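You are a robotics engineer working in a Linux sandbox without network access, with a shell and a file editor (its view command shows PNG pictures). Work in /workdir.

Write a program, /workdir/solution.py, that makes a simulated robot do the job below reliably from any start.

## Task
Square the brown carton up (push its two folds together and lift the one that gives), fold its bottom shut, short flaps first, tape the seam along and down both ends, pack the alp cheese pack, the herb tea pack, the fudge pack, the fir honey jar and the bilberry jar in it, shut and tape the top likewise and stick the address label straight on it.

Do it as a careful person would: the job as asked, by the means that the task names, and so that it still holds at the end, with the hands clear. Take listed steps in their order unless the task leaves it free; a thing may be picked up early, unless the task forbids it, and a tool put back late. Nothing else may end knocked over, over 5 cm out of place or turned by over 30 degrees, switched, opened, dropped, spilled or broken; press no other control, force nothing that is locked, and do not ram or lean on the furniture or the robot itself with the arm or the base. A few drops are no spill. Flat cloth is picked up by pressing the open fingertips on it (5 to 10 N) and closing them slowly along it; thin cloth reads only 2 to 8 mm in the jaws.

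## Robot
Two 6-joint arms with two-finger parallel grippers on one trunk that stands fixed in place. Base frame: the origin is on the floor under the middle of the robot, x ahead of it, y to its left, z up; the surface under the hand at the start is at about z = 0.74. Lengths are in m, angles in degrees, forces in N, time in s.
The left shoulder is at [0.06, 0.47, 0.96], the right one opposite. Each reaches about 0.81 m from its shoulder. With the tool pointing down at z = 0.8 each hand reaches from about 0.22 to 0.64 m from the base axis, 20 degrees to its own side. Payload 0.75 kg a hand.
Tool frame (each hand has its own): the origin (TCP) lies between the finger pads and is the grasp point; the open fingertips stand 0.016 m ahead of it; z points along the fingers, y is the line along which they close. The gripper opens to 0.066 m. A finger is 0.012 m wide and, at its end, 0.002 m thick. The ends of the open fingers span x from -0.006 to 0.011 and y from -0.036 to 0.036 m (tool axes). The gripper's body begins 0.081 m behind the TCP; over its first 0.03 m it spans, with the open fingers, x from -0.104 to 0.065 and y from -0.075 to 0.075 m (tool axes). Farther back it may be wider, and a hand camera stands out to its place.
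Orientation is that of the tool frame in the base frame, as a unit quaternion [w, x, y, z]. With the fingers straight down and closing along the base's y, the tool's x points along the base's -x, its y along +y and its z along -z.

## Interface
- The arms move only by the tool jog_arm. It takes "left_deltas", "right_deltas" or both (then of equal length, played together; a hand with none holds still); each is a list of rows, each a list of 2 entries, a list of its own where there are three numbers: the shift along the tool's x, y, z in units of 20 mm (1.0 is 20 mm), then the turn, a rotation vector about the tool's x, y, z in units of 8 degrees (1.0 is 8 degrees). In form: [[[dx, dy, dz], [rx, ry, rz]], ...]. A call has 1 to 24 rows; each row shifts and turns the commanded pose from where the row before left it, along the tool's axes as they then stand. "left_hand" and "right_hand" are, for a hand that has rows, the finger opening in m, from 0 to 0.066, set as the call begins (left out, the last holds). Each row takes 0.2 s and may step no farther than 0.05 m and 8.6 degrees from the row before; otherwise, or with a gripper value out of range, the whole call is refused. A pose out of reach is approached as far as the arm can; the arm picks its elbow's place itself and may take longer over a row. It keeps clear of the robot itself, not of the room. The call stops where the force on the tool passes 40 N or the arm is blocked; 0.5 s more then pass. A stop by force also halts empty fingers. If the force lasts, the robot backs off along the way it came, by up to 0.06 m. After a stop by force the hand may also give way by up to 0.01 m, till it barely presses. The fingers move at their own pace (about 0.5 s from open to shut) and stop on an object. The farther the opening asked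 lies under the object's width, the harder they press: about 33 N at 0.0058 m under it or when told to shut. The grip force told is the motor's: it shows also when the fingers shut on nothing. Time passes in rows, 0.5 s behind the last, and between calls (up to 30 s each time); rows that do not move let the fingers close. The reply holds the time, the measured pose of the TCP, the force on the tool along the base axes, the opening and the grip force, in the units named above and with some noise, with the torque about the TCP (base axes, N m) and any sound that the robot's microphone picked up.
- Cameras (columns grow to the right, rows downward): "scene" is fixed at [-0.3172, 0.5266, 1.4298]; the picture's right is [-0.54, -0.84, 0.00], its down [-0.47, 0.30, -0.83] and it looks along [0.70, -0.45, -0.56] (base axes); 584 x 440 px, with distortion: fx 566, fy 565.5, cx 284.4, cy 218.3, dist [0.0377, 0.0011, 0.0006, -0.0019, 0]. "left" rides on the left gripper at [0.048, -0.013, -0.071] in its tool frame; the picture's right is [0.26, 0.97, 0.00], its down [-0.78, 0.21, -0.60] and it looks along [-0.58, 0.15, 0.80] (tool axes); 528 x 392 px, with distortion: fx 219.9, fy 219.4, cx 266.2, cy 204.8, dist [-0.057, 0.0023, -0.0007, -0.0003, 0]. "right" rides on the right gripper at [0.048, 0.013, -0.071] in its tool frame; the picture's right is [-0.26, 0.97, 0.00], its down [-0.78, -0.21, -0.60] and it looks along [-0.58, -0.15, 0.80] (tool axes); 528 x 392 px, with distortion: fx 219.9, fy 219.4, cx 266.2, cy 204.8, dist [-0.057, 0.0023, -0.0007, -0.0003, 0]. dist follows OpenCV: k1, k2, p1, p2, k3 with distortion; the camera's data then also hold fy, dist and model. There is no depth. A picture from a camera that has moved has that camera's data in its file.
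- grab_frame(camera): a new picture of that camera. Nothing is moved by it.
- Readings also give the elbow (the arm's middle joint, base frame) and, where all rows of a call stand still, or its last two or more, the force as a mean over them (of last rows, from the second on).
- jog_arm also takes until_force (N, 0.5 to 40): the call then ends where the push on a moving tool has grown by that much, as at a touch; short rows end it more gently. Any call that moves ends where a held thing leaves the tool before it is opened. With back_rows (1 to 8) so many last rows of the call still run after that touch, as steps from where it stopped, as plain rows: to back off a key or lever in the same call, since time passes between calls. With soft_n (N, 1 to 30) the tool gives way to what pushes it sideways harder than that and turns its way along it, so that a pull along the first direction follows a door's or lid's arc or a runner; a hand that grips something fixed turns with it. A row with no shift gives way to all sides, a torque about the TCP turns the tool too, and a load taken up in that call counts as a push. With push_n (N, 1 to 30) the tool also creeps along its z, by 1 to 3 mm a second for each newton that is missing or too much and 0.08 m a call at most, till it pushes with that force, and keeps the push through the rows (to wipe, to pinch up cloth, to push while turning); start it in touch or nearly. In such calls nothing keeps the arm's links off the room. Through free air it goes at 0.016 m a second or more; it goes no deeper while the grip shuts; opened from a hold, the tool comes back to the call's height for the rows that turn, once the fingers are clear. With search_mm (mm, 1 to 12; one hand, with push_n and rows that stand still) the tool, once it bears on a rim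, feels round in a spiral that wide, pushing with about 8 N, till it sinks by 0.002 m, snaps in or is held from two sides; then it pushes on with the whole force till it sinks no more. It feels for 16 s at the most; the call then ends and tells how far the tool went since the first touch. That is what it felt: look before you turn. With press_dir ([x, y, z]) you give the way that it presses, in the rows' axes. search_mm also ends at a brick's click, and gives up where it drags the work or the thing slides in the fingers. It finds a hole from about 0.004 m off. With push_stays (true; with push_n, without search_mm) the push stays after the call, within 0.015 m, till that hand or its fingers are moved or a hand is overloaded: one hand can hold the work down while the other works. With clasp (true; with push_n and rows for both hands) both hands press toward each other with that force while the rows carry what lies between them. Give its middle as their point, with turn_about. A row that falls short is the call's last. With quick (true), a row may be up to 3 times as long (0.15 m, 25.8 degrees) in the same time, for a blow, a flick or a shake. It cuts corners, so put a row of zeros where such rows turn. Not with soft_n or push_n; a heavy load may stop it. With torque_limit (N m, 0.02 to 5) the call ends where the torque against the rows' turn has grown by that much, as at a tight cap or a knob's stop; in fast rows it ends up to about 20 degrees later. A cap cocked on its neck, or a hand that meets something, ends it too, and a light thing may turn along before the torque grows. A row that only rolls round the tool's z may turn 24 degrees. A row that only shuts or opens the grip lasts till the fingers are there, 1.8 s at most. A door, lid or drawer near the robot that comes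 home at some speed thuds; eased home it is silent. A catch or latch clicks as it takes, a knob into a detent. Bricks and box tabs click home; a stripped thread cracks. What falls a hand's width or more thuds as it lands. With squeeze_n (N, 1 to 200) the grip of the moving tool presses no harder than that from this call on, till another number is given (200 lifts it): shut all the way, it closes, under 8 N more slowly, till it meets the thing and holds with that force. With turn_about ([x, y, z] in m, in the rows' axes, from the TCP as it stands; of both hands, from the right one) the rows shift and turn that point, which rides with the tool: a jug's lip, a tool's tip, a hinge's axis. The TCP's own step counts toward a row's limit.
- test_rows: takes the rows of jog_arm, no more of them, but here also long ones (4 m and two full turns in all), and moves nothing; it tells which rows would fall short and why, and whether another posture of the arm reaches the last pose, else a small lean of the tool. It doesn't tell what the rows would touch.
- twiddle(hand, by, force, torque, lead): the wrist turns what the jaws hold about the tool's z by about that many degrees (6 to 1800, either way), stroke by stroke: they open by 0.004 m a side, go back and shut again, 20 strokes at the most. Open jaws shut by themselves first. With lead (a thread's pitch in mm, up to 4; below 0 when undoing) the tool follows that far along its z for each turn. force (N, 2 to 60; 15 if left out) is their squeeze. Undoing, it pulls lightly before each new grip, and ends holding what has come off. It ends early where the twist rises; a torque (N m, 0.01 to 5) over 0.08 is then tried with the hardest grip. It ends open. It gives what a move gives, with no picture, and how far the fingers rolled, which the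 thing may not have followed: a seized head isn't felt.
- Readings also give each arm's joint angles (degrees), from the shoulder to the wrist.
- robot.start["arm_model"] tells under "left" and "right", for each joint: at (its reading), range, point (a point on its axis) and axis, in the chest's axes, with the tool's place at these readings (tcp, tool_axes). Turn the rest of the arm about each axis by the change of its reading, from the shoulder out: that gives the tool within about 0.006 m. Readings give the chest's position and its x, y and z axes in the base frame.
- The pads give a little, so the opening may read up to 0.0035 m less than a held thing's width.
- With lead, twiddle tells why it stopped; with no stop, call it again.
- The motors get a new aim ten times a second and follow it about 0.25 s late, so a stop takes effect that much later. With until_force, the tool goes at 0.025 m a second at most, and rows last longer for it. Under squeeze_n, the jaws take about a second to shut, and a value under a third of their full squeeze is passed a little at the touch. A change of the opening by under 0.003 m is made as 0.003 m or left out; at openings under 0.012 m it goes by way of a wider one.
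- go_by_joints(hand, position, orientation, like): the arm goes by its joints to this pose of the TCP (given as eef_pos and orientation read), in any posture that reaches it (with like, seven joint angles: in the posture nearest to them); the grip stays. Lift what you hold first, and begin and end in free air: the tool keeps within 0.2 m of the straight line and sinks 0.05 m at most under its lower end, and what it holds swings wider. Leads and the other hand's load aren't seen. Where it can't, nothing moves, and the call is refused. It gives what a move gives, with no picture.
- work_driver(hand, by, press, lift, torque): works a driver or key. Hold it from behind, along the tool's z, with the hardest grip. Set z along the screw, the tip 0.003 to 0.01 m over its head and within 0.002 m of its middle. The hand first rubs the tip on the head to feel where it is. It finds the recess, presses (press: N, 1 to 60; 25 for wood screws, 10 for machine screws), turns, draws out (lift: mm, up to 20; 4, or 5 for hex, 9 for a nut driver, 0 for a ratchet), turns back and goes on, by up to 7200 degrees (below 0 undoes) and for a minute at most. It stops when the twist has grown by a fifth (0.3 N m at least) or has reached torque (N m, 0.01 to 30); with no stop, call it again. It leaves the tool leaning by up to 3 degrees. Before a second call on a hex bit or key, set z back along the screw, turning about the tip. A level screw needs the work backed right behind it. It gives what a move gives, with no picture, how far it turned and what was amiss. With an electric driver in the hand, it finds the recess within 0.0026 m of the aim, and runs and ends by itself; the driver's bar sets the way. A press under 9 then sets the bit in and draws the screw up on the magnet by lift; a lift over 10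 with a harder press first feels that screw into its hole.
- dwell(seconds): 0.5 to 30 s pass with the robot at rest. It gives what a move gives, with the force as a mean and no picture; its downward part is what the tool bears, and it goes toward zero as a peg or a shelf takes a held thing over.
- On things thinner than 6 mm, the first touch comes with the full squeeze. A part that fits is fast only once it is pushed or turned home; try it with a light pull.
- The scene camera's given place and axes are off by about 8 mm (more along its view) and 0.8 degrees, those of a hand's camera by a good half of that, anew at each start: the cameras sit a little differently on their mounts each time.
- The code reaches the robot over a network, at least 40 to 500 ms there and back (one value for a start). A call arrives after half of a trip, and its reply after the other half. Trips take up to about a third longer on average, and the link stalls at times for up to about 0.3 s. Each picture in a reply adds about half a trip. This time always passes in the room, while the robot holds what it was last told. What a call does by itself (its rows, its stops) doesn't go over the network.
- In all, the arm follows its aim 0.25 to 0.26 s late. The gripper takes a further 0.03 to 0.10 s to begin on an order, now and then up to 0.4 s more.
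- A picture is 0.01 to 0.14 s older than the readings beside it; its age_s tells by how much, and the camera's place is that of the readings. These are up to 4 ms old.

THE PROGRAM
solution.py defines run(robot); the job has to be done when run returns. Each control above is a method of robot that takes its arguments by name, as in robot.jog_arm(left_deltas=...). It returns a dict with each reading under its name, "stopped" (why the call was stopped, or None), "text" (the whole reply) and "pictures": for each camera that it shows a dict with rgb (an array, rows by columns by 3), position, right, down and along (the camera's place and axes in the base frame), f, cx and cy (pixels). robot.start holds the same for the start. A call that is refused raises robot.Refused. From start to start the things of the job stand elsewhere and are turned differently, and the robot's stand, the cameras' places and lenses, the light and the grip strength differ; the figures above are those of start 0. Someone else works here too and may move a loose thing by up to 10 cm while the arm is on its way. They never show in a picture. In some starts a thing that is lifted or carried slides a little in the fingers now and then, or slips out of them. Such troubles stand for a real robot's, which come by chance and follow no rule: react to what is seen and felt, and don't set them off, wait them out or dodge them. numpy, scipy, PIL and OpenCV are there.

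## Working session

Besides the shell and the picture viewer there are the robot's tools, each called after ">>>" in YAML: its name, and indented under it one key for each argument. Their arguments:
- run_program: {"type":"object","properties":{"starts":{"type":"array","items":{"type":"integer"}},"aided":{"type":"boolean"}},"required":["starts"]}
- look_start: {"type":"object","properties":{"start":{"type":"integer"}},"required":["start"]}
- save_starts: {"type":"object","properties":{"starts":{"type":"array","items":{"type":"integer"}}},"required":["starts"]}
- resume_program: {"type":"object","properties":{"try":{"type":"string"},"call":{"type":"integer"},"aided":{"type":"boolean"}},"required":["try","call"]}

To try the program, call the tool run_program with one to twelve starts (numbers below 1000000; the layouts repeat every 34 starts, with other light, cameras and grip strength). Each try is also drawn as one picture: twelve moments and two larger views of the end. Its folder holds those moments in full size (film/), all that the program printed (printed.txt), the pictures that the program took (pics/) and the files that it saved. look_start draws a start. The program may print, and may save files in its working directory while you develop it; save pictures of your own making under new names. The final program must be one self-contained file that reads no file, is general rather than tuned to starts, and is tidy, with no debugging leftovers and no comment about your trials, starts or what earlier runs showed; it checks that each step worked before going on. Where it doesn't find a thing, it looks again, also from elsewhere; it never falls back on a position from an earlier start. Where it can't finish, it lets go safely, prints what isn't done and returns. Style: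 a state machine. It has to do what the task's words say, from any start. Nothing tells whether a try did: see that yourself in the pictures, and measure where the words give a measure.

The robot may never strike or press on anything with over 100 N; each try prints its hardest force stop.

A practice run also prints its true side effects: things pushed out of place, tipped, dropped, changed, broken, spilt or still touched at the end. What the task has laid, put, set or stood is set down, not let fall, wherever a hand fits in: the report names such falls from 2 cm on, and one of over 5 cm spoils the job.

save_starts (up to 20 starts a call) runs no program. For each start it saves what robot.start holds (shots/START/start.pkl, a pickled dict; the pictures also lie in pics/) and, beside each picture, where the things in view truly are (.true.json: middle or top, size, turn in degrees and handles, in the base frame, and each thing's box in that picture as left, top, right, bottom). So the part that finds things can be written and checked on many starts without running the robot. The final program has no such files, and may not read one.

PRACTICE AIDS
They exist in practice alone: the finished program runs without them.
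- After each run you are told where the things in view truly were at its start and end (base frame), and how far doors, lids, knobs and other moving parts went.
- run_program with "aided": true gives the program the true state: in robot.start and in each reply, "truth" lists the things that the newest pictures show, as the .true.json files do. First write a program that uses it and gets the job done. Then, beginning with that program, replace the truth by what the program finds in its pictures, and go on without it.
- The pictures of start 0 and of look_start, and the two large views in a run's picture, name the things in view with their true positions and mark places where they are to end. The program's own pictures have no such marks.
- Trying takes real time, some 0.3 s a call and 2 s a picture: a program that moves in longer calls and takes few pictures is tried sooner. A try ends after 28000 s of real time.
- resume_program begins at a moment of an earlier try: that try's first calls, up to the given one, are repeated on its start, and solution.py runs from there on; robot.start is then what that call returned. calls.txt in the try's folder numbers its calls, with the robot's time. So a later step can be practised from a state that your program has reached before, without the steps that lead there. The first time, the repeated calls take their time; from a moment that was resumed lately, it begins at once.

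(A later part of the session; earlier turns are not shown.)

View /workdir/tmp/m.png

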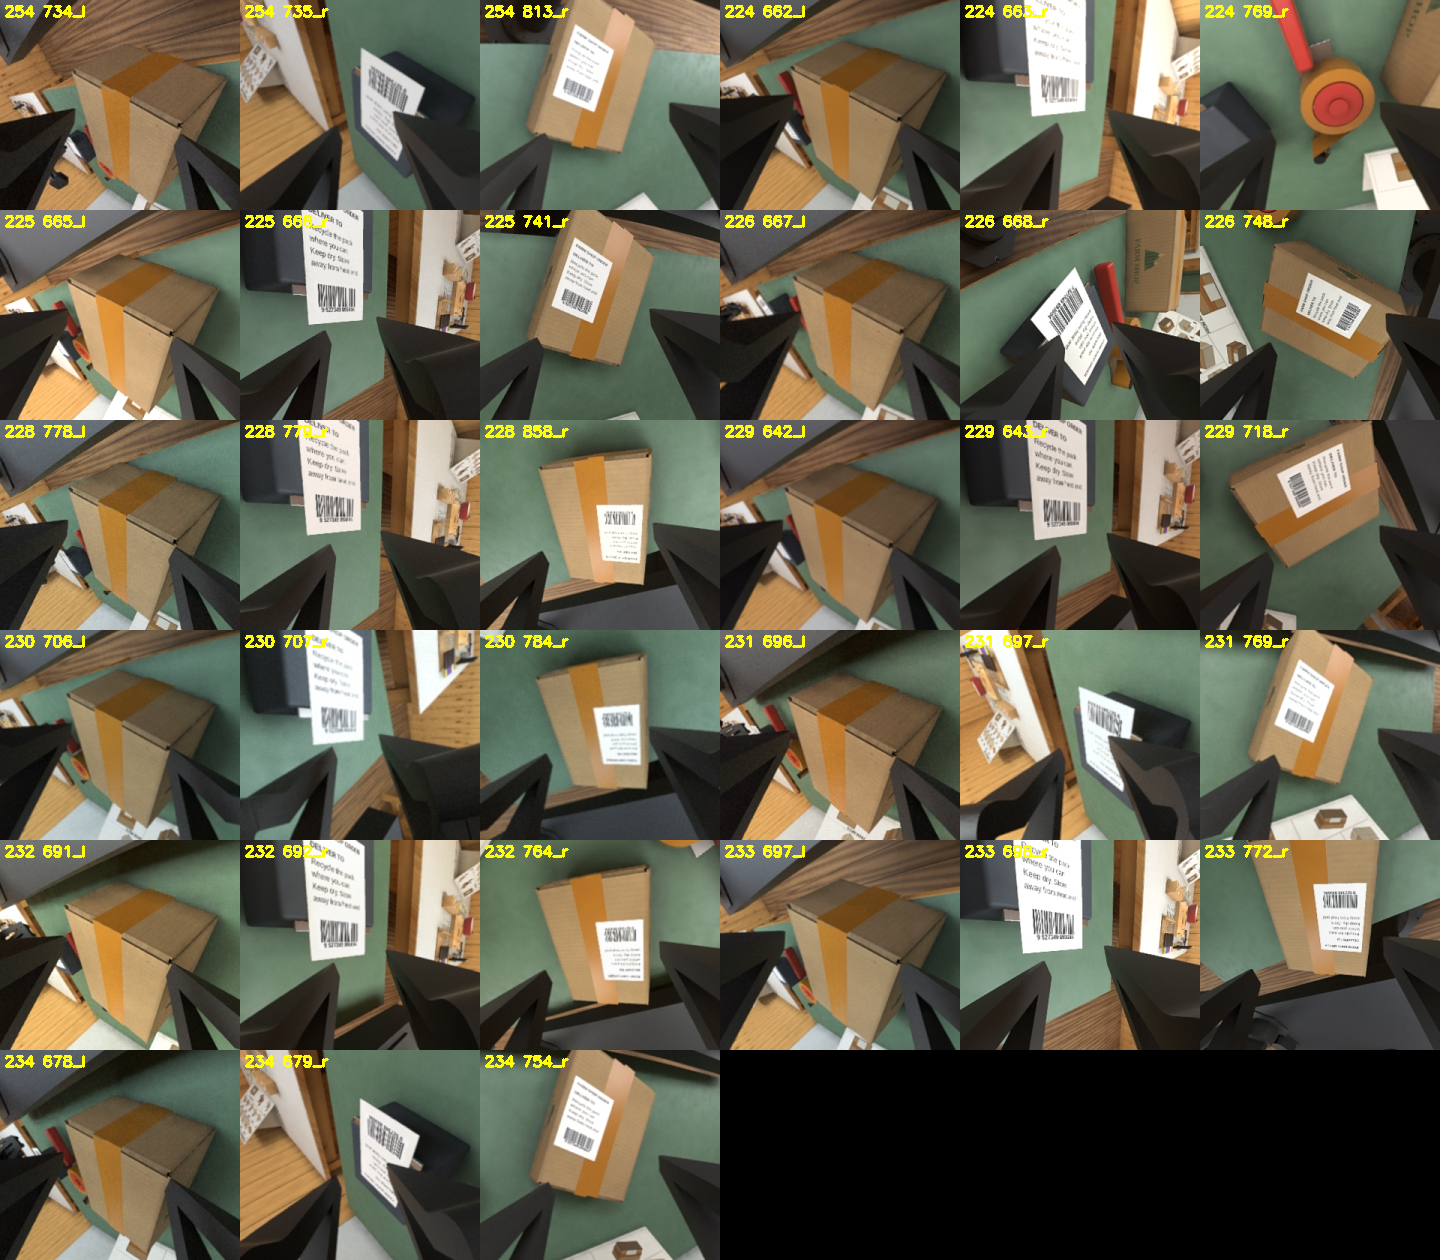

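```bash
cd /workdir; cat src/p4_cell.py; sed -n 1,140p src/p6_shut.py
```

```text
# ---------------------------------------------------------------- the workplace

# Joint angles from which either hand's camera looks over its half of the table.
SURVEY = vec((90, 14, 128, -104, 63, -80), (81, -3, 118, -69, 50, -117), (73, 2, 128, -50, 52, 11),
             (70, 0, 114, -16, 56, 21), (15, 0, 106, 6, 97, 0), (11, 2, 107, -22, 80, -89),
             (25, 38, 62, 15, 105, -79), (38, 29, 54, 31, 87, 115), (14, 25, 84, 57, 78, 101),
             (8, 25, 107, 83, 65, 94), (0, 19, 83, 33, 86, 72))
UNSEEN = [Block.spanning((-1, -1, 0), (1, 1, 0.85)), Block.spanning((0.57, -0.35, 0), (1, 0.35, 0.95)),
          Block.spanning((0.63, -0.35, 0), (1, 0.35, 1.07))]
RESTING = vec(15, -15, 110, 0, 85, 15)


class Cell:
    """The robot and what it knows about the things on its table."""

    def __init__(self, robot):
        self.robot = robot
        self.body = Body(robot)
        self.left, self.right = self.arms = self.body.arms
        self.cameras = {name: Camera(name, arm) for name, arm in
                        (("left", self.left), ("right", self.right), ("scene", None))}
        self.fields = {arm: View(self.cameras[arm.name], robot.start["pictures"][arm.name], [arm], [OPEN]) for arm in self.arms}
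        self.goods, self.gun, self.label = goods(), tape_gun(), address_label()
        self.loose = []             # the things that stand on the table
        self.fixed = UNSEEN
        self.edge = self.table = self.flat = self.carton = None
        self.attempt = 0            # how often the step in hand has failed
        self.held = None            # the tape gun's frame in that of the right hand, while that holds it

    def blocks(self, *but, carton=True):
        """What the arms have to keep clear of."""
        things = [block for thing in self.loose if thing not in but for block in thing.blocks]
        if carton and self.carton:
            things += self.carton.blocks
        elif carton and self.flat is not None:
            things.append(Block.spanning((-0.142, -0.205, 0), (0.142, 0.205, 0.013), on_table(*self.flat)))
        return self.fixed + things

    def hiders(self, sought=None):
        """What may stand between a camera and a thing, or else the carton."""
        shapes = [placed(thing.frame, cuboid(thing.low, thing.high) if thing is self.label else thing.shape)
                  for thing in self.loose if thing is not sought]
        if self.held is not None and sought is not self.gun:
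            shapes.append(placed(self.right.where @ self.held, GUN))
        if sought and self.carton:
            shapes.append(self.carton.shape)
        return np.concatenate(shapes) if shapes else ()

    def travel(self, goals, gaps=None):
        self.body.travel(goals, self.blocks(), gaps)

    def snap(self, *names):
        gaps = [self.body.opening(arm) for arm in self.arms]
        return [View(self.cameras[name], self.robot.grab_frame(camera=name)["pictures"][name], self.arms, gaps)
                for name in names]

    def rate(self, arm, ways, blocks, gap=None, touching=True, other=None):
        """For ways (lists of tool poses): a cost that grows as reach or room run short, and their joint angles."""
        ways = np.asarray(ways)
        q, margins = arm.joints(ways.reshape(-1, 4, 4))
        q, margins = q.reshape(len(ways), -1, 6), margins.reshape(len(ways), -1).min(1)
        swing = np.abs(np.diff(q, axis=1, prepend=q[:, :1])).max((1, 2))
        fine = (margins > 0) & (swing < 60)
        room = np.full(len(ways), -1.0)
        if fine.any():
            room[fine] = arm.clearance(q[fine].reshape(-1, 6), blocks, other, gap, touching).reshape(fine.sum(), -1).min(1)
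        costs = np.maximum(1 - margins / 12, 0) ** 2 + 2 * np.maximum(1 - room / 0.016, 0) ** 2
        for posture in arm.shunned:
            costs += 2 * np.maximum(1 - np.linalg.norm((q - posture) * JOINT_LEVER, axis=-1).min(1) / 0.08, 0)
        return np.where(fine & (room > -0.004), costs, np.inf), q

    def ranked(self, arm, way, options, blocks, dislike=lambda *option: 0, **conditions):
        """The options for which the arm can follow way(*option), the easiest first: cost, option, joint angles."""
        options = list(options)
        rated = zip(*self.rate(arm, [way(*option) for option in options], blocks, **conditions), options) if options else []
        ways = [(cost + dislike(*option) + 0.3 * np.linalg.norm((q[0] - arm.aim) * JOINT_LEVER), option, q)
                for cost, q, option in rated if np.isfinite(cost)]
        ways = sorted((entry for entry in ways if np.isfinite(entry[0])), key=lambda entry: entry[0])
        if not ways:
            raise NoWay(f"the {arm.name} arm has no way to get there")
        return ways

    def choose(self, *arguments, **conditions):
        return self.ranked(*arguments, **conditions)[0][1]

    def choose_pair(self, lefts, rights, gaps, dislike=lambda left, right: 0):
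        """Of the ranked options of both arms, the easiest two with which they keep clear of each other."""
        pairs = sorted(((a[0] + b[0] + dislike(a[1], b[1]), a, b) for a in lefts[:150] for b in rights[:300]),
                       key=lambda pair: pair[0])
        best, least = None, np.inf
        for cost, left, right in pairs[:4000]:
            if cost > least:
                break
            apart = self.left.apart(left[2], self.right.balls(right[2], gaps[1]), gaps[0]).min()
            cost += 3 * max(1 - apart / 0.03, 0) ** 2
            if apart > 0.005 and cost < least:
                best, least = {self.left: left[1], self.right: right[1]}, cost
        if not best:
            raise Trouble("the hands would be in each other's way")
        say(best.values(), round(least, 2))
        return best

    def vantage(self, arm, point, distance, azimuths, elevations=(40, 50, 60), other=None, sights=()):
        """A tool pose from which the hand's camera sees a point, and as many further sights as it can."""
        field = self.fields[arm]

        def way(toward, elevation, roll, farther, nod):
            ray = -cos(elevation) * heading(toward) - sin(elevation) * Z
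            sight = axes_from(vec(-nod, -0.26 * nod * arm.mirror, 0.97), Y)
            axes = axes_from(ray, heading(toward + 90)) @ spin(Z, roll) @ sight.T
            return [pose(point - distance * farther * ray - axes @ field.mount[:3, 3], axes)]

        def dislike(*option):
            shown = field.shows(within(way(*option)[0] @ field.mount, np.vstack([point, *sights])))
            return option[3] / 2 + 4 * np.mean(~shown)

        options = itertools.product(azimuths, elevations, range(0, 360, 45), (1, 1.2), (0.25, 0.42) if len(sights) else (0.25,))
        return way(*self.choose(arm, way, options, self.blocks(), dislike, gap=OPEN, touching=False, other=other))[0]

    def look(self, point, distance, azimuths, **options):
        """Pictures of a point from the scene camera and from the hands given, each from one of its azimuths."""
        goals, other = {}, None
        for arm in self.arms:
            if arm not in azimuths:
                other = arm.balls(arm.aim)
        for arm, choices in azimuths.items():
            goals[arm] = self.vantage(arm, point, distance, choices, other=other, **options)
            other = arm.balls(arm.joints(goals[arm])[0], OPEN)
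        self.travel(goals, {arm: OPEN for arm in goals})
        return self.snap(*(arm.name for arm in goals), "scene")

    def look_round(self, point, distance=0.33, **options):
        """Pictures of a point from either side. After trouble they are taken from elsewhere."""
        sides = vec(*((60, 80, 100, 120, 140), (110, 125, 140), (50, 65, 80, 95), (70, 90, 110, 130))[self.attempt])
        return self.look(point, distance + 0.012 * self.attempt,
                         {arm: -arm.mirror * sides for arm in self.arms if not len(arm.load)}, **options)

    def free_cells(self, thing, blocks, margin):
        """Where on the table a thing may be. The tape gun's place is that of its nose, which may lie close to anything."""
        free = self.table.copy()
        for block in blocks * (thing is not self.gun):
            free &= block.distance(GRID + (TABLE + 0.007) * Z) > margin
        return free

    def survey(self):
        """Looks over the whole table, learns the errors of arms and cameras, and finds everything."""
        views = []
        for k, q in enumerate(SURVEY + (0, 1, -1, 2)[self.attempt] * vec(4, 0, 0, 0, 0, 20)):
            self.travel({arm: q for arm in self.arms}, {arm: OPEN for arm in self.arms})
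            views += self.snap("left", "right", *["scene"] * (k % 3 == 1))
        for camera in self.cameras.values():
            balance(camera, views)
        *guess, score = spot(views, "card", "card", FLAT, range(-50, 51, 5), 0.03)
        result = calibrate(views, list(self.cameras.values()), guess)
        if score < 0.3 or result.support < 0.4:
            raise Trouble("the flat carton was not found")
        for arm in self.arms:
            arm.aim = arm.read + arm.offsets
        self.flat, (self.edge, self.table) = result.values[:3], table_top(views)
        leaflet = leaflet_block(views, self.flat[0] + 0.1)
        self.loose, doubtful = [], []
        for thing in self.goods[::-1] + [self.gun, self.label]:
            arm = self.left if thing in self.goods else self.right
            free = self.free_cells(thing, [leaflet] + self.blocks()[len(self.fixed):], 0.012)
            if not thing.find(views, free & (arm.mirror * (GRID[..., 1] - self.flat[1]) < 0), least=0.9):
                if not thing.find(views, free):
                    raise Trouble(f"the {thing.name} was not found")
                doubtful.append((thing, arm))
            self.loose.append(thing)
        self.fixed = [leaflet]
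        for thing, arm in doubtful:
            self.find_thing(thing, arm)

    def find_lying(self):
        """Finds the carton as it lies on one of its walls, flat or opened by any angle."""
        centre = self.carton.frame[:3, 3] if self.carton else on_table(*self.flat)[:3, 3]
        views, best = self.look_round(centre, 0.36), 0.5
        for shear in ([self.carton.shear] if self.carton else []) + [0, 6, 20, 45, 70]:
            if shear:
                guess = Carton(lying((*centre[:2], self.flat[2]), shear), shear).sought(views)
                carton, result = guess.found(views, self.hiders(), 0.015, 6, 8, 1)
                carton, result = carton.found(views, self.hiders(), 0.008, 3, 4, 1)
                carton, flat = carton if carton.shear > 8 else None, flat_of(carton)
            else:
                *guess, _ = spot(views, "card", "card", FLAT, self.flat[2] + np.arange(-40, 41, 5), 0.03, near(centre, 0.25))
                result = fit(views, lambda values: placed(on_table(*values), FLAT), "card", guess, (0.02, 0.02, 5), 0.025,
                             hiders=self.hiders())
                carton, flat = None, result.values
                say('flat', flat, round(result.support, 2))
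            if result.support > best:
                best, self.carton, self.flat = result.support, carton, flat
            if best > 0.75:
                break
        if best == 0.5:
            raise Trouble("the carton was not found")

    def find_carton(self, views, shift=0.015, turn=6, shear=3, flaps=3, uppers=()):
        """Brings what is known of the opened carton up to date, given how far it may be off and how its flaps may stand."""
        guesses = [replace(self.carton, upper=upper) for upper in uppers] or [self.carton]
        fits = [guess.found(views, self.hiders(), shift, turn, shear, flaps) for guess in guesses]
        for wide in True, False:
            carton, result = max(fits, key=lambda pair: pair[1].support)
            if result.support < 0.75:
                fits.append((self.carton.sought(views) if wide else carton).found(views, self.hiders(), 0.015, 6, shear, flaps))
        carton, result = max(fits, key=lambda pair: pair[1].support)
        if result.support < 0.52:
            raise Trouble("the carton does not show where it should be")
        self.carton = carton

    def likeliest(self, guesses):
        """Of some named guesses at how the carton stands, the one that a fresh look bears out best."""
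        views = self.look_round(vec(*self.carton.frame[:2, 3], TABLE + 0.1), 0.4)
        fits = [(name, *guess.sought(views).found(views, self.hiders(), 0.015, 6, 8, 5)) for name, guess in guesses]
        name, carton, result = max(fits, key=lambda entry: entry[2].support)
        if result.support < 0.55:
            raise Trouble("the carton does not stand or lie in a way that can be worked with")
        return name, carton

    def inspect(self, shift=0.012, flaps=6, uppers=()):
        """Looks at the standing carton from both sides."""
        views = self.look_round(self.carton.frame[:3, 3] + 0.04 * Z, sights=self.carton.rims)
        self.find_carton(views, shift, 400 * shift, 4, flaps, uppers)
        return views

    def measure_flaps(self, *flaps):
        """Looks at the standing carton and seeks some of its flaps, which may have come to rest at any angle."""
        views = self.inspect(0.02, (5, 8, 5, 8))
        for flap in flaps:
            self.carton.upper[flap] = self.carton.flap_angle(views, flap, np.arange(-64, 75 if flap % 2 else 110, 3))
        say('flaps', self.carton.upper)
        self.find_carton(views, 0.005, 2, 2, (0, 8, 0, 8))

    def confirm(self, name, shape, colour, thing=None):
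        """Checks, from where the hands are, that a thing still is where it was seen."""
        result = fit(self.snap("left", "right", "scene"), lambda values: placed(pose((*values, 0)), shape), colour,
                     (0, 0), (0.003, 0.003), 0.012, hiders=self.hiders(thing))
        say('confirm', name, result.values, round(result.support, 2), result.marks)
        if result.marks > 20 and result.support < 0.3 - 0.08 * self.attempt:
            raise Trouble(f"the {name} has been moved")

    def look_at(self, centre, arm, distance, twice=False):
        """Pictures of a point from steeply above, and if wanted from one side as well."""
        toward = azimuth(arm.shoulder - centre)
        views = self.look(centre, distance, {arm: toward + vec(-40, 0, 40)}, elevations=(65, 80))
        if twice:
            with suppress(NoWay):
                views += self.look(centre, distance, {arm: toward + vec(-100, 100)})[:1]
        return views

    def cells_round(self, thing, radius):
        """Where a thing may be, near the place at which it was last seen."""
        blocks = self.blocks(thing, carton=False) + (self.carton.blocks[:1] if self.carton else [])
        return self.free_cells(thing, blocks, 0) & near(thing.place, radius)

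    def find_thing(self, thing, arm, distance=0.22):
        """Takes a close look at a thing. If it doesn't show plainly, wider ones follow, and then the hand's half of the table."""
        def shows(views, radius, least):
            return thing.find(views, self.cells_round(thing, radius), self.hiders(thing), least)

        def shows_closely():
            return shows(self.look_at(thing.centre, arm, distance)[:1], 0.02, 0.95)

        if shows_closely():
            return
        views, last = [], thing.place
        half = [vec(x, -arm.mirror * y, TABLE) for x, y in ((0.35, 0.2), (0.35, 0.45), (0.55, 0.45), (0.55, 0.2))]
        for points, farther, radius, least in ([thing.centre], 1.5, 0.14, 0.8), ([thing.centre], 1.7, 0.3, 0.8), (half, 1.6, 2, 0.55):
            for point in points:
                with suppress(NoWay):
                    views += self.look_at(point, arm, (distance + 0.01 * self.attempt) * farther, twice=len(points) == 1)
            if views and shows(views, radius, least):
                if np.linalg.norm((thing.place - last)[:2]) > 0.02:
                    shows_closely()
                return
        raise Trouble(f"the {thing.name} was not found")

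    def lies_toppled(self, jar):
        """Looks whether a jar lies on its side."""
        views = self.look_at(jar.centre, self.left, 0.33, twice=True)
        return (jar.find_toppled(views, self.cells_round(jar, 0.14 + 0.04 * self.attempt), self.hiders(jar))
                and jar.find_toppled(views + self.look_at(jar.centre, self.left, 0.22)[:1], self.cells_round(jar, 0.03),
                                     self.hiders(jar)))

    def confirm_carton(self):
        self.confirm("carton", self.carton.shape if self.carton else placed(on_table(*self.flat), FLAT), "card")

    def confirm_thing(self, thing):
        self.confirm(thing.name, placed(thing.frame, thing.shape), thing.outline, thing)

    def approach(self, goals, gaps, backs, check=None, step=0.015):
        """Travels to points short of the goals by the given shifts, makes a last check, then goes straight in."""
        def short_of(arm):
            poses = [shifted(goals[arm], share * backs[arm]) for share in (1, 0.75, 0.5)]
            return next((hand for hand in poses if arm.joints(hand)[1] > -2), poses[0])

        self.travel({arm: short_of(arm) for arm in goals}, gaps)
        if check:
            check()
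        self.body.trim(*goals, tolerance=0.003)
        self.body.move({arm: [shifted(goal, short * unit(backs[arm])) for short in (0.012, 0.006, 0.002, 0)]
                        for arm, goal in goals.items()}, step=step)


# ---------------------------------------------------------------- shutting and taping

FLAP_OPTIONS = list(itertools.product((0, -0.025, 0.025), (-0.1, 0.1, 0.35, 0.65), (-0.25, 0, 0.25, 0.5, 0.8), range(0, 360, 45)))
SHORT_DOWN = 85             # from this angle on a short flap lets the long ones pass over it
SHORT_LOW = 62              # from this one on it can be held down for them
LONG_OVER = 35              # from this angle on a long flap keeps the short ones down
LONG_DOWN = 45              # from this angle on the open hand comes down on both long flaps
SPRUNG = 52                 # where the long flaps spring back to
TOP_SWERVE = 0.008          # how far the roller is thrown aside as the push turns from the end to the top
SHUT = vec(89, SPRUNG, 89, SPRUNG), np.full(4, 90.0)        # the flaps before and after they are taped
TAPE_COURSE = {"far end": (np.linspace(vec(-END, 0, TOP - 0.016), vec(-END, 0, TOP - 0.036), 4), -X),
               "seam": (np.linspace(vec(-0.108, 0, TOP), vec(0.108, 0, TOP), 19), Z),
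               "near end": (np.linspace(vec(END, 0, TOP - 0.016), vec(END, 0, TOP - 0.036), 4), X)}


def fingertip_on(point, normal, axes):
    """The pose in which the shut fingertips just touch a board whose middle plane passes through a point."""
    return at_tip(point + (BOARD / 2 + np.abs(normal @ axes[:, :2]) @ (0.006, 0.002)) * normal, axes)


def long_stages(first, last):
    return [(angle, np.interp(angle, (-40, 0), (0.075, 0.055))) for angle in np.linspace(first - 4, last, 10)]


def push_side(stages):
    """1 where a flap is pushed from outside, -1 where it is pushed from inside."""
    return 1 if stages[-1][0] >= stages[0][0] else -1


def flap_dislike(along, out, aside, roll):
    return 4 * abs(along) + 0.5 * np.hypot(out, aside) + 0.3 * (roll % 90 > 0)


def wedge(across, aside, roll):
    """The open hand in the carton's frame, one fingertip on the far short flap, the other finger's back on the near one."""
    axes = axes_from(-Z - 0.58 * X + aside * Y, X - 0.58 * Z)
    return at_tip(vec(-0.051, across, HINGES[0] - 0.005) + OPEN / 2 * axes[:, 1], axes @ spin(Z, roll))


def gun_turns():
    """The poses in which the tape gun is turned before it is tilted. Tipped past upright, it would swing in the jaws."""
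    return [pose((0.42, -0.33, 1.06), gun_grip((0, 0, yaw))[:3, :3]) for yaw in (-60, -118)]


def stripe_contrast(view, frame, points, normal):
    """How much the hue differs from that on either side, at points on a face of the carton. NaN where they don't show."""
    across = vec(-0.042, -0.011, 0.011, 0.042) + vec(-0.008, 0, 0.008)[:, None]
    spots = carry(frame, points[:, None, None] + across[..., None] * Y)
    pixels, tones = view.pixels(within(view.frame(), spots)), view.tones()
    hues = np.stack([view.sample(tones[..., k], pixels) for k in (0, 1)], -1)
    facing = unit(view.frame()[:3, 3] - spots[:, 1, 1]) @ frame[:3, :3] @ normal > 0.3
    contrast = np.linalg.norm(hues[:, :, 1:3] - hues[:, :, ::3].mean(2, keepdims=True), axis=-1).min(2).max(1)
    return np.where(facing & (view.sample(view.open, pixels) > 0.9).all((1, 2)), contrast, np.nan)


class Shut(SetUp):
    """The steps that fold the flaps at the carton's upper end and tape them down."""

    swerve = 0.0            # how far beside the seam the roller is aimed, so that it runs on it

    def ways_to_push(self, arm, flap, stages):
        """The ranked ways for a hand to push a flap through stages: its angles, each with the radius that is pushed."""
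        def way(*option):
            start, *hands = self.finger_way(arm, flap, stages, *option)
            return [shifted(start, 0.04 * Z), *hands, shifted(hands[4], 0.05 * Z)]

        others = [block for k, block in enumerate(self.carton.panel_blocks[:8]) if k % 4 != flap]
        return self.ranked(arm, way, FLAP_OPTIONS, self.blocks(carton=False) + others, flap_dislike, gap=0)

    def push_flaps(self, pushes, force, hold, chosen=None):
        """Pushes two facing flaps at once, so that the pushes cancel, and holds them while their creases set.

        pushes holds the flap and its stages for each hand.
        """
        body = self.body

        def away(arm, stage):
            flap, stages = pushes[arm]
            return push_side(stages) * self.carton.normal(flap, stages[stage][0])

        chosen = chosen or self.choose_pair(*(self.ways_to_push(arm, *pushes[arm]) for arm in self.arms), (0, 0),
                                            lambda left, right: 25 * abs(left[0] - right[0]))
        ways = {arm: self.finger_way(arm, *pushes[arm], *option) for arm, option in chosen.items()}
        self.approach({arm: way.pop(0) for arm, way in ways.items()}, dict.fromkeys(ways, 0), dict.fromkeys(ways, 0.04 * Z),
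                      self.confirm_carton)
        try:
            body.move({arm: way[:-2] for arm, way in ways.items()}, step=0.01, rest=0)
            body.move({arm: way[-2:] for arm, way in ways.items()}, step=0.01, rest=hold,
                      push={arm: -force * away(arm, -1) for arm in ways})
        except Trouble:
            reached = min(np.linalg.norm((way - arm.where)[:, :3, 3], axis=1).argmin() for arm, way in ways.items())
            body.move({arm: way[reached::-1] for arm, way in ways.items()}, step=0.008, push=dict.fromkeys(ways, 0 * Z))
            raise
        say('held', true_box(), [((a.where - a.target)[:3, 3] * 1000).round() for a in self.arms])
        body.move({arm: way[-2:3:-1] for arm, way in ways.items()}, step=0.015, rest=0, push=dict.fromkeys(ways, 0 * Z))
        body.move({arm: shifted(arm.target, 0.05 * Z + 0.01 * away(arm, 4)) for arm in ways})

    def finger_way(self, arm, flap, stages, along, out, aside, roll):
        """The shut hand clear of a flap's edge, then behind the flap at each stage. It leans outward and toward its shoulder."""
        carton, side = self.carton, push_side(stages)
        outward, crease = carton.outward(flap), carton.outward(flap + 1)
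        crease = crease * np.sign(crease @ (arm.shoulder - carton.frame[:3, 3]))

        def axes(angle):
            lean = out * np.interp(angle, (90, 140), (1, 0.6)) * outward + aside * np.interp(angle, (20, 95), (1, flap % 2)) * crease
            return axes_from(-Z - lean, carton.outward(roll / 90))

        hands = [fingertip_on(carton.on_flap(flap, angle, radius, along), side * carton.normal(flap, angle), axes(angle))
                 for angle, radius in stages]
        first = stages[0][0]
        return [shifted(hands[0], 0.015 * side * carton.normal(flap, first) + 0.022 * max(-side * sin(first), 0) * outward), *hands]

    def push_short_flaps(self, deepest):
        stages = [(angle, np.interp(angle, (-20, 10, 90, 115), (0.075, 0.06, 0.06, 0.042)))
                  for angle in np.linspace(min(self.carton.upper[::2]) - 6, deepest, 10)]
        self.push_flaps({self.left: (0, stages), self.right: (2, stages)}, 2, 22)
        self.carton.upper[::2], self.carton.shear = 0.56 * deepest, 90
        self.measure_flaps(0, 2)

    def fold_short_flaps(self):
        """Folds them in far past level, since they spring back by two fifths. The goods limit that at the top."""
        self.measure_flaps(0, 2)
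        for deepest, enough in ((137, SHORT_LOW), (141, SHORT_LOW)) if self.upright else ((155, 90), (158, 100), (158, SHORT_DOWN)):
            if min(self.carton.upper[::2]) < enough:
                self.push_short_flaps(deepest)
        if min(self.carton.upper[::2]) < SHORT_LOW:
            raise Trouble("the short flaps don't stay down")

    def tuck(self):
        """Holds both short flaps down with the open left hand while the right one brings a long flap over them."""
        body, left, right = self.body, self.left, self.right
        frame, stages = self.carton.frame, long_stages(self.carton.upper[1], 84)

        def way(*option):
            return [shifted(frame @ wedge(*option), up * Z) for up in [0.07] + [0] * (len(stages) + 1)]

        blocks = self.blocks(carton=False) + [replace(self.carton, upper=self.carton.upper - 15).panel_blocks[k] for k in (0, 3, 7)]
        blocks += [replace(self.carton, upper=np.full(4, angle)).panel_blocks[5] for angle in (30, 50, 70)]
```

```bash
cd /workdir; sed -n 185,376p src/p6_shut.py; cat src/p9_job.py
```

```text
        """Notes that the tape gun has slipped out of the hand, to be sought below it."""
        frame = self.right.where @ self.held
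        self.gun.place, self.gun.slipped = vec(*frame[:2, 3], azimuth(frame[:3, 0])), True
        self.loose.append(self.gun)
        self.hold_gun(None)

    def gun_arc(self):
        """The hand's way up from the lying tape gun, round its nose while that still rests on the table."""
        arc = [shifted(gun_grip(self.gun.place), ahead * heading(self.gun.place[2]) + up * Z)
               for ahead, up in ((0, 0), (0.003, 0.03), (0.02, 0.09), (0.05, 0.15), (0.05, 0.25))]
        return arc[:2] + [self.right.leaned_in(hand, min(hand[2, 3] - TABLE, 0.18)) for hand in arc[2:]]

    def fetch_gun(self):
        """Lifts the tape gun in a light grip, so that it swings nose down, and then grips it hard."""
        if self.held is None:
            self.find_gun()
            if not self.in_reach(self.gun):
                self.shift_gun(self.gun_place()[0])
            self.take_gun(180)
            self.loose.remove(self.gun)
            self.hold_gun(gun_in_hand())
            self.body.move({self.right: self.gun_arc()[1:-1]}, step=0.015, rest=0, squeeze_n=14)
        self.body.move({self.right: self.gun_arc()[-1]}, step=0.015, rest=5)
        self.body.move({self.right: gun_turns()}, step=0.02, rest=0, squeeze_n=200)

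    def return_gun(self):
        if self.held is None:
            return
        if self.upright:
            foot = footprints([self.carton.frame])
            homes = [(cost + crowding(foot, gun_room(gun))[0], gun.place) for gun, cost in self.homes() if self.in_reach(gun)]
            self.gun.place = min(homes + [(1.5, self.gun.place)], key=lambda home: home[0])[1]
        right, arc = self.right, self.gun_arc()
        self.travel({right: gun_turns()[-1]})
        self.body.move({right: [gun_turns()[0], arc[-1]]}, step=0.02, rest=0)
        self.body.move({right: arc[-2::-1]}, step=0.01, rest=3)
        self.hold_gun(None)
        self.loose.append(self.gun)
        self.leave_gun()

    def check_tape(self):
        """Looks at the seam and at both ends. Tape that is missing or broken is laid afresh."""
        views = self.inspect(0.02, (1, 6, 1, 6), SHUT)
        frame = self.carton.frame
        for arm, flap in (self.left, 0), (self.right, 2):
            outward = self.carton.outward(flap)
            views += self.look(frame[:3, 3] + END * outward + 0.035 * Z, 0.21,
                               {arm: azimuth(outward) - vec(48, 35, 20, 0)}, elevations=(28, 38))[:1]
        for name, (points, normal) in TAPE_COURSE.items():
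            contrast = np.fmax.reduce([stripe_contrast(view, frame, points, normal) for view in views])
            say(name, (contrast * 100).round())
            if np.mean(contrast < 0.06) > 0.1:
                raise Trouble(f"there is not enough tape on the {name}", then="place_for_taping")
        return "peel_label" if self.upright else None

    def roller(self, along, up, tilt):
        """The right hand's pose for a stage of the roller."""
        aside = self.swerve - wrist_flex(tilt)
        return self.carton.frame @ shifted(roller_at(along, up, tilt), aside * Y) @ np.linalg.inv(self.held)

    def sight_gun(self):
        """Sees the tape gun and the carton together, so that the roller comes down right on the seam."""
        point, seam = carry(self.carton.frame, (-0.14, 0, 0.08)), azimuth(self.carton.frame[:3, 0])
        views = self.look(point, 0.3, {self.left: seam - vec(90, 75, 60)}, elevations=(40, 50, 60))
        views += self.look(point, 0.3, {self.left: seam - vec(20, 0, -15)}, elevations=(40, 50, 60))[:1]
        self.find_carton(views, 0.006, 3, 1, (1, 4, 1, 4), SHUT if self.attempt else ())

        def held(values):
            return nudge(values[3:]) @ gun_in_hand(values[0], (values[1], 0, values[2]))

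        fits = [fit(views, lambda values: placed(self.right.where @ held(values), GUN), "anything",
                    np.r_[GUN_DROOP + more, np.zeros(8)], (6, 0.012, 0.006, 0.002, 0.002, 0.002, 1, 1, 1), 0.03,
                    hiders=self.hiders(self.gun), creases=True) for more in (0, -9, 9, 18)]
        result = max(fits, key=lambda found: found.support)
        say('gun', result.values, round(result.support, 2), result.marks, true_gun(self))
        if result.support < 0.5:
            raise Trouble("the tape gun does not show in the hand", then="return_gun" if self.attempt else None)
        self.hold_gun(held(result.values))

    def sweep(self, stages):
        """The balls that the right arm fills as the roller goes through some stages."""
        centres, radii = self.right.balls(self.right.joints([self.roller(*stage) for stage in stages])[0])
        return centres.reshape(1, -1, 3), np.tile(radii, len(stages))

    def press_down(self, hands, gap, force, other):
        """The left hand comes down on the carton's top in the easiest of some poses, given in the carton's frame."""
        left, frame = self.left, self.carton.frame
        goal = frame @ self.choose(left, lambda hand: [shifted(frame @ hand, 0.06 * Z), frame @ hand], zip(hands),
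                                   self.blocks(carton=False), gap=gap, other=other)[0]
        self.approach({left: shifted(goal, 0.008 * Z)}, {left: gap}, {left: 0.06 * Z}, step=0.01)
        self.body.move({left: shifted(goal, 0.003 * Z)}, rows=4, rest=2, push={left: -force * Z})

    def lift_left(self):
        left = self.left
        self.body.move({left: shifted(left.where, 0.02 * Z) @ pose(-0.04 * Z)}, step=0.01, push={left: 0 * Z})

    def roll(self, stages, force, step=0.006, rest=1):
        """Leads the roller through stages (along, up, tilt), pushing along and up with the two forces given.

        Tells how far along and up it has got.
        """
        right, axes = self.right, self.carton.frame[:3, :3]
        self.body.move({right: [self.roller(*stage) for stage in stages]}, step=step, turn=3, rest=rest,
                       push={right: axes @ (force[0], 0, force[1])})
        along, aside, up = within(self.carton.frame, carry(right.where, right.push_point))
        self.swerve = np.clip(self.swerve - 0.5 * (aside + wrist_flex(stages[-1][2])), -0.015, 0.015)
        say(np.round(stages[-1], 3), self.body.reply.get('heard') or '', self.snap('scene') and true_gun(self))
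        return along, up - TOP

    def round_edge(self, stages, force, passed):
        """Moves the pressed roller on by small steps till it rolls round an edge. Tells whether that was felt."""
        return any(passed(*self.roll([stage], force, rest=0)) for stage in stages)

    def tape(self):
        """Holds the long flaps down and draws the tape up the far end, along the seam and down the near end."""
        if self.held is None:
            return "fetch_gun"
        self.swerve = 0.0
        self.travel({self.right: self.right.drawn_in(self.roller(-WALL - 0.04, -0.02, 0))})
        self.sight_gun()
        if self.taping_costs([self.carton.frame])[0] > 1.2:
            raise Trouble("the carton has got out of the tape gun's reach", then="return_gun")
        self.press_down([at_tip(vec(0.08, 0, TOP), axes_from(-Z - lean * X, Y) @ spin(Z, roll))
                         for lean in (0.55, 0.4) for roll in ROLLS], OPEN, 8, self.sweep([(-0.045, ROLLER_RADIUS, 8)]))
        try:
            self.lay_tape()
        except Trouble:
            self.tear_off()
            raise
        self.cut_tape()
        self.lift_left()

    def tear_off(self):
        """Takes the tape gun up and away while the left hand still holds the carton, which cuts the tape."""
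        right = self.right
        outward = unit((carry(right.where, right.push_point) - self.carton.frame[:3, 3]) * (1, 1, 0))
        self.body.move({right: [right.drawn_in(shifted(right.where, 0.015 * outward + up * Z)) for up in (0.015, 0.07, 0.13)]},
                       step=0.012, push={right: 0 * Z})

    def roll_up(self):
        """Rolls the tape up the far end and round its edge. It is pressed on harder till it is heard to come off the roll."""
        for force in 6, 8, 10:
            self.roll([(-WALL - 0.012, -LEG - 0.004, -3)], (0, 0), 0.012)
            self.body.trim(self.right, tolerance=0.003)
            self.body.sounds.clear()
            self.roll([(-WALL, -LEG + 0.012, -3)], (force, 0), 0.003, 2)
            pressed, _ = self.roll([(-WALL, -0.008, 0)], (force, 0))
            if any("rip" in sound for sound in self.body.sounds):
                break
            self.roll([(-WALL - 0.012, -0.012, 0)], (0, 0))
        else:
            raise Trouble("the tape does not take on the carton's end")
        if not self.round_edge([(-WALL + 1.5 * max(up - 0.008, 0), up, 0) for up in np.arange(-0.002, 0.03, 0.0025)], (force, 0),
                               lambda along, _: along > pressed + 0.01):
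            raise Trouble("the roller does not get round the carton's edge")

    def lay_tape(self):
        top = ROLLER_RADIUS
        self.roll_up()
        self.carton.upper[:] = 90
        self.swerve -= TOP_SWERVE
        self.roll([(-0.075, top, 6)], (0, -8), 0.012)
        self.roll([(-0.04, top, 8)], (0, -8))
        self.lift_left()
        self.press_down([at_tip(vec(0, -0.066, TOP), leaning(lean, toward) @ spin(Z, roll))
                         for lean, toward in ((42, -65), (48, -75)) for roll in ROLLS], 0, 5,
                        self.sweep([(-0.04, top, 8), (0.02, top, 20), (0.07, top, 32)]))
        for along, tilt in (0.02, 20), (0.07, 34):
            self.roll([(along, top, tilt)], (0, -8))
        _, level = self.roll([(0.115, top, 54)], (0, -8))
        self.round_edge([(along, top, 58) for along in np.arange(0.12, 0.156, 0.004)], (0, -7.5), lambda _, up: up < level - 0.008)
        self.roll_down()

    def roll_down(self):
        """Rolls the tape down the near end. The roller leaves the edge before it is pushed hard, or it would climb back."""
        for first in -0.015, -0.028:
            self.roll([(WALL, first, 62)], (-2, -1.5), 0.005)
            for up in np.linspace(first, -LEG, 4)[1:]:
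                _, reached = self.roll([(WALL, up, 63)], (-4.5, 0), 0.005)
            if reached < -0.027:
                return
            self.roll([(WALL + 0.018, -0.006, 60)], (0, -2))
        raise Trouble("the roller does not get down the carton's end")

    def cut_tape(self):
        """Swings the tape gun up from the near end, or else just lifts it."""
        try:
            self.roll([(WALL + 0.012, -LEG, 63)], (0, 0), 0.004, 0)
            self.roll([(WALL + 0.03, -0.04, 52), (WALL + 0.04, -0.01, 40)], (0, 0), 0.008)
            self.roll([(WALL + 0.035, 0.02, 32), (WALL + 0.02, 0.05, 25), (WALL - 0.01, 0.08, 20)], (0, 0), 0.012)
        except Trouble:
            self.tear_off()


# ---------------------------------------------------------------- the state machine

# Each state is a method, which may name the state to go on with. Otherwise the next one in this table follows.
STATES = {
    "survey": "find the things on the table",
    "gather": "bring the goods within easy reach",
    "make_room": "make room for squaring",
    "square": "square the carton up",
    "true_up": "make its walls stay square",
    "stand_up": "stand it on end",
    "fold_short_flaps": "fold the short flaps",
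    "fold_long_flaps": "fold the long flaps",
    "place_for_taping": "place the carton for taping",
    "fetch_gun": "take up the tape gun",
    "tape": "tape the seam",
    "return_gun": "put the tape gun back",
    "check_tape": "check the tape",
    "turn_over": "turn the carton over",
    "align": "place it for packing",
    "splay": "open its top",
    "pick": "take up the goods",
    "put": "pack the goods",
    "peel_label": "peel the label off",
    "stick_label": "stick the label on",
    "press_label": "press the label down",
    "tidy_gun": "leave the tape gun where it belongs",
    "rest": "take the hands clear",
}
# After trouble a state is tried again, but after these the carton has to be sought first.
RECOVERIES = {"square": "make_room", "stand_up": "find_fallen", "turn_over": "find_turned",
              "fold_short_flaps": "bring_back", "fold_long_flaps": "bring_back"}
TRIES = 4
SLIPS = 20                  # so many things may slip out of the hands before that counts against the tries


class Job(Label):
    def __init__(self, robot):
        super().__init__(robot)
        self.state = self.task = "survey"
        self.failures, self.slips = Counter(), 0

    def step(self):
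        """Runs one state. After trouble the hands withdraw, and the robot looks afresh and tries again."""
        order = [*STATES, "done"]
        stage = self.state, self.upright, self.packed
        self.task, self.attempt = self.state if self.state in STATES else self.task, self.failures[stage]
        try:
            self.state = getattr(self, self.state)() or order[order.index(self.state) + 1]
        except (Trouble, self.robot.Refused, ValueError) as trouble:         # the last: pictures that give nothing to fit
            print(f"While trying to {STATES[self.task]}: {trouble}.")
            say('TROUBLE', [(f.name, f.lineno) for f in traceback.extract_tb(trouble.__traceback__)][1:4])
            slipped = self.withdraw()
            self.slips += slipped
            self.failures[stage] += not slipped or self.slips > SLIPS
            if self.failures[stage] >= TRIES:
                self.state = "give_up"
            else:
                self.state = getattr(trouble, "then", None) or RECOVERIES.get(self.state, self.state)

    def withdraw(self):
        """Lets go of all that the hands aren't meant to hold and backs them off. Tells whether a load has left them."""
        body, loads = self.body, sum(len(arm.load) for arm in self.arms)
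        with suppress(Trouble, self.robot.Refused):
            body.move({arm: arm.where for arm in self.arms}, rows=2, rest=3, push=dict.fromkeys(self.arms, 0 * Z))
        if self.taken and not self.holds_thing():
            self.lose_thing()
        if self.held is not None and not self.holds_gun():
            self.lose_gun()
        for arm in self.arms:
            if not len(arm.load) and arm.gap <= 0.02 and body.opening(arm) > 0.0005:
                with suppress(Trouble, self.robot.Refused):
                    body.grip(arm, min(body.opening(arm) + 0.015, OPEN))
        goals = {arm: self.way_out(arm) for arm in self.arms}
        for arms in self.arms, [self.left], [self.right]:
            with suppress(Trouble, self.robot.Refused):
                body.move({arm: goals[arm] for arm in arms}, step=0.012)
        return sum(len(arm.load) for arm in self.arms) < loads

    def way_out(self, arm):
        """A pose a little back and up for a hand that is close to something."""
        close = arm.clearance(arm.aim, self.blocks())[0] < 0.05
        poses = [shifted(arm.target, up * Z) @ pose(-back * Z) for back, up in ((0.04, 0.04), (0, 0.05), (0.04, 0))]
        return next((hand for hand in poses if close and arm.joints(hand)[1] > -2), arm.target)

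    def rest(self):
        self.travel({arm: RESTING for arm in self.arms}, {arm: OPEN for arm in self.arms if not len(arm.load)})

    def give_up(self):
        """Puts down what the hands hold, takes them clear and tells what is left."""
        for needed, action in ((self.taken, self.put_aside), (self.held is not None, self.return_gun),
                               (self.pinch, self.return_label), (True, self.rest)):
            if needed:
                with suppress(Trouble, self.robot.Refused):
                    action()
        end = "top" if self.upright else "bottom"
        print(f"Giving up at the carton's {end}, with {self.packed} of {len(self.goods)} goods packed. "
              f"Not done: {STATES[self.task]}, and all that follows it.")
        return "done"


def run(robot):
    job = Job(robot)
    while job.state != "done":
        job.step()
```

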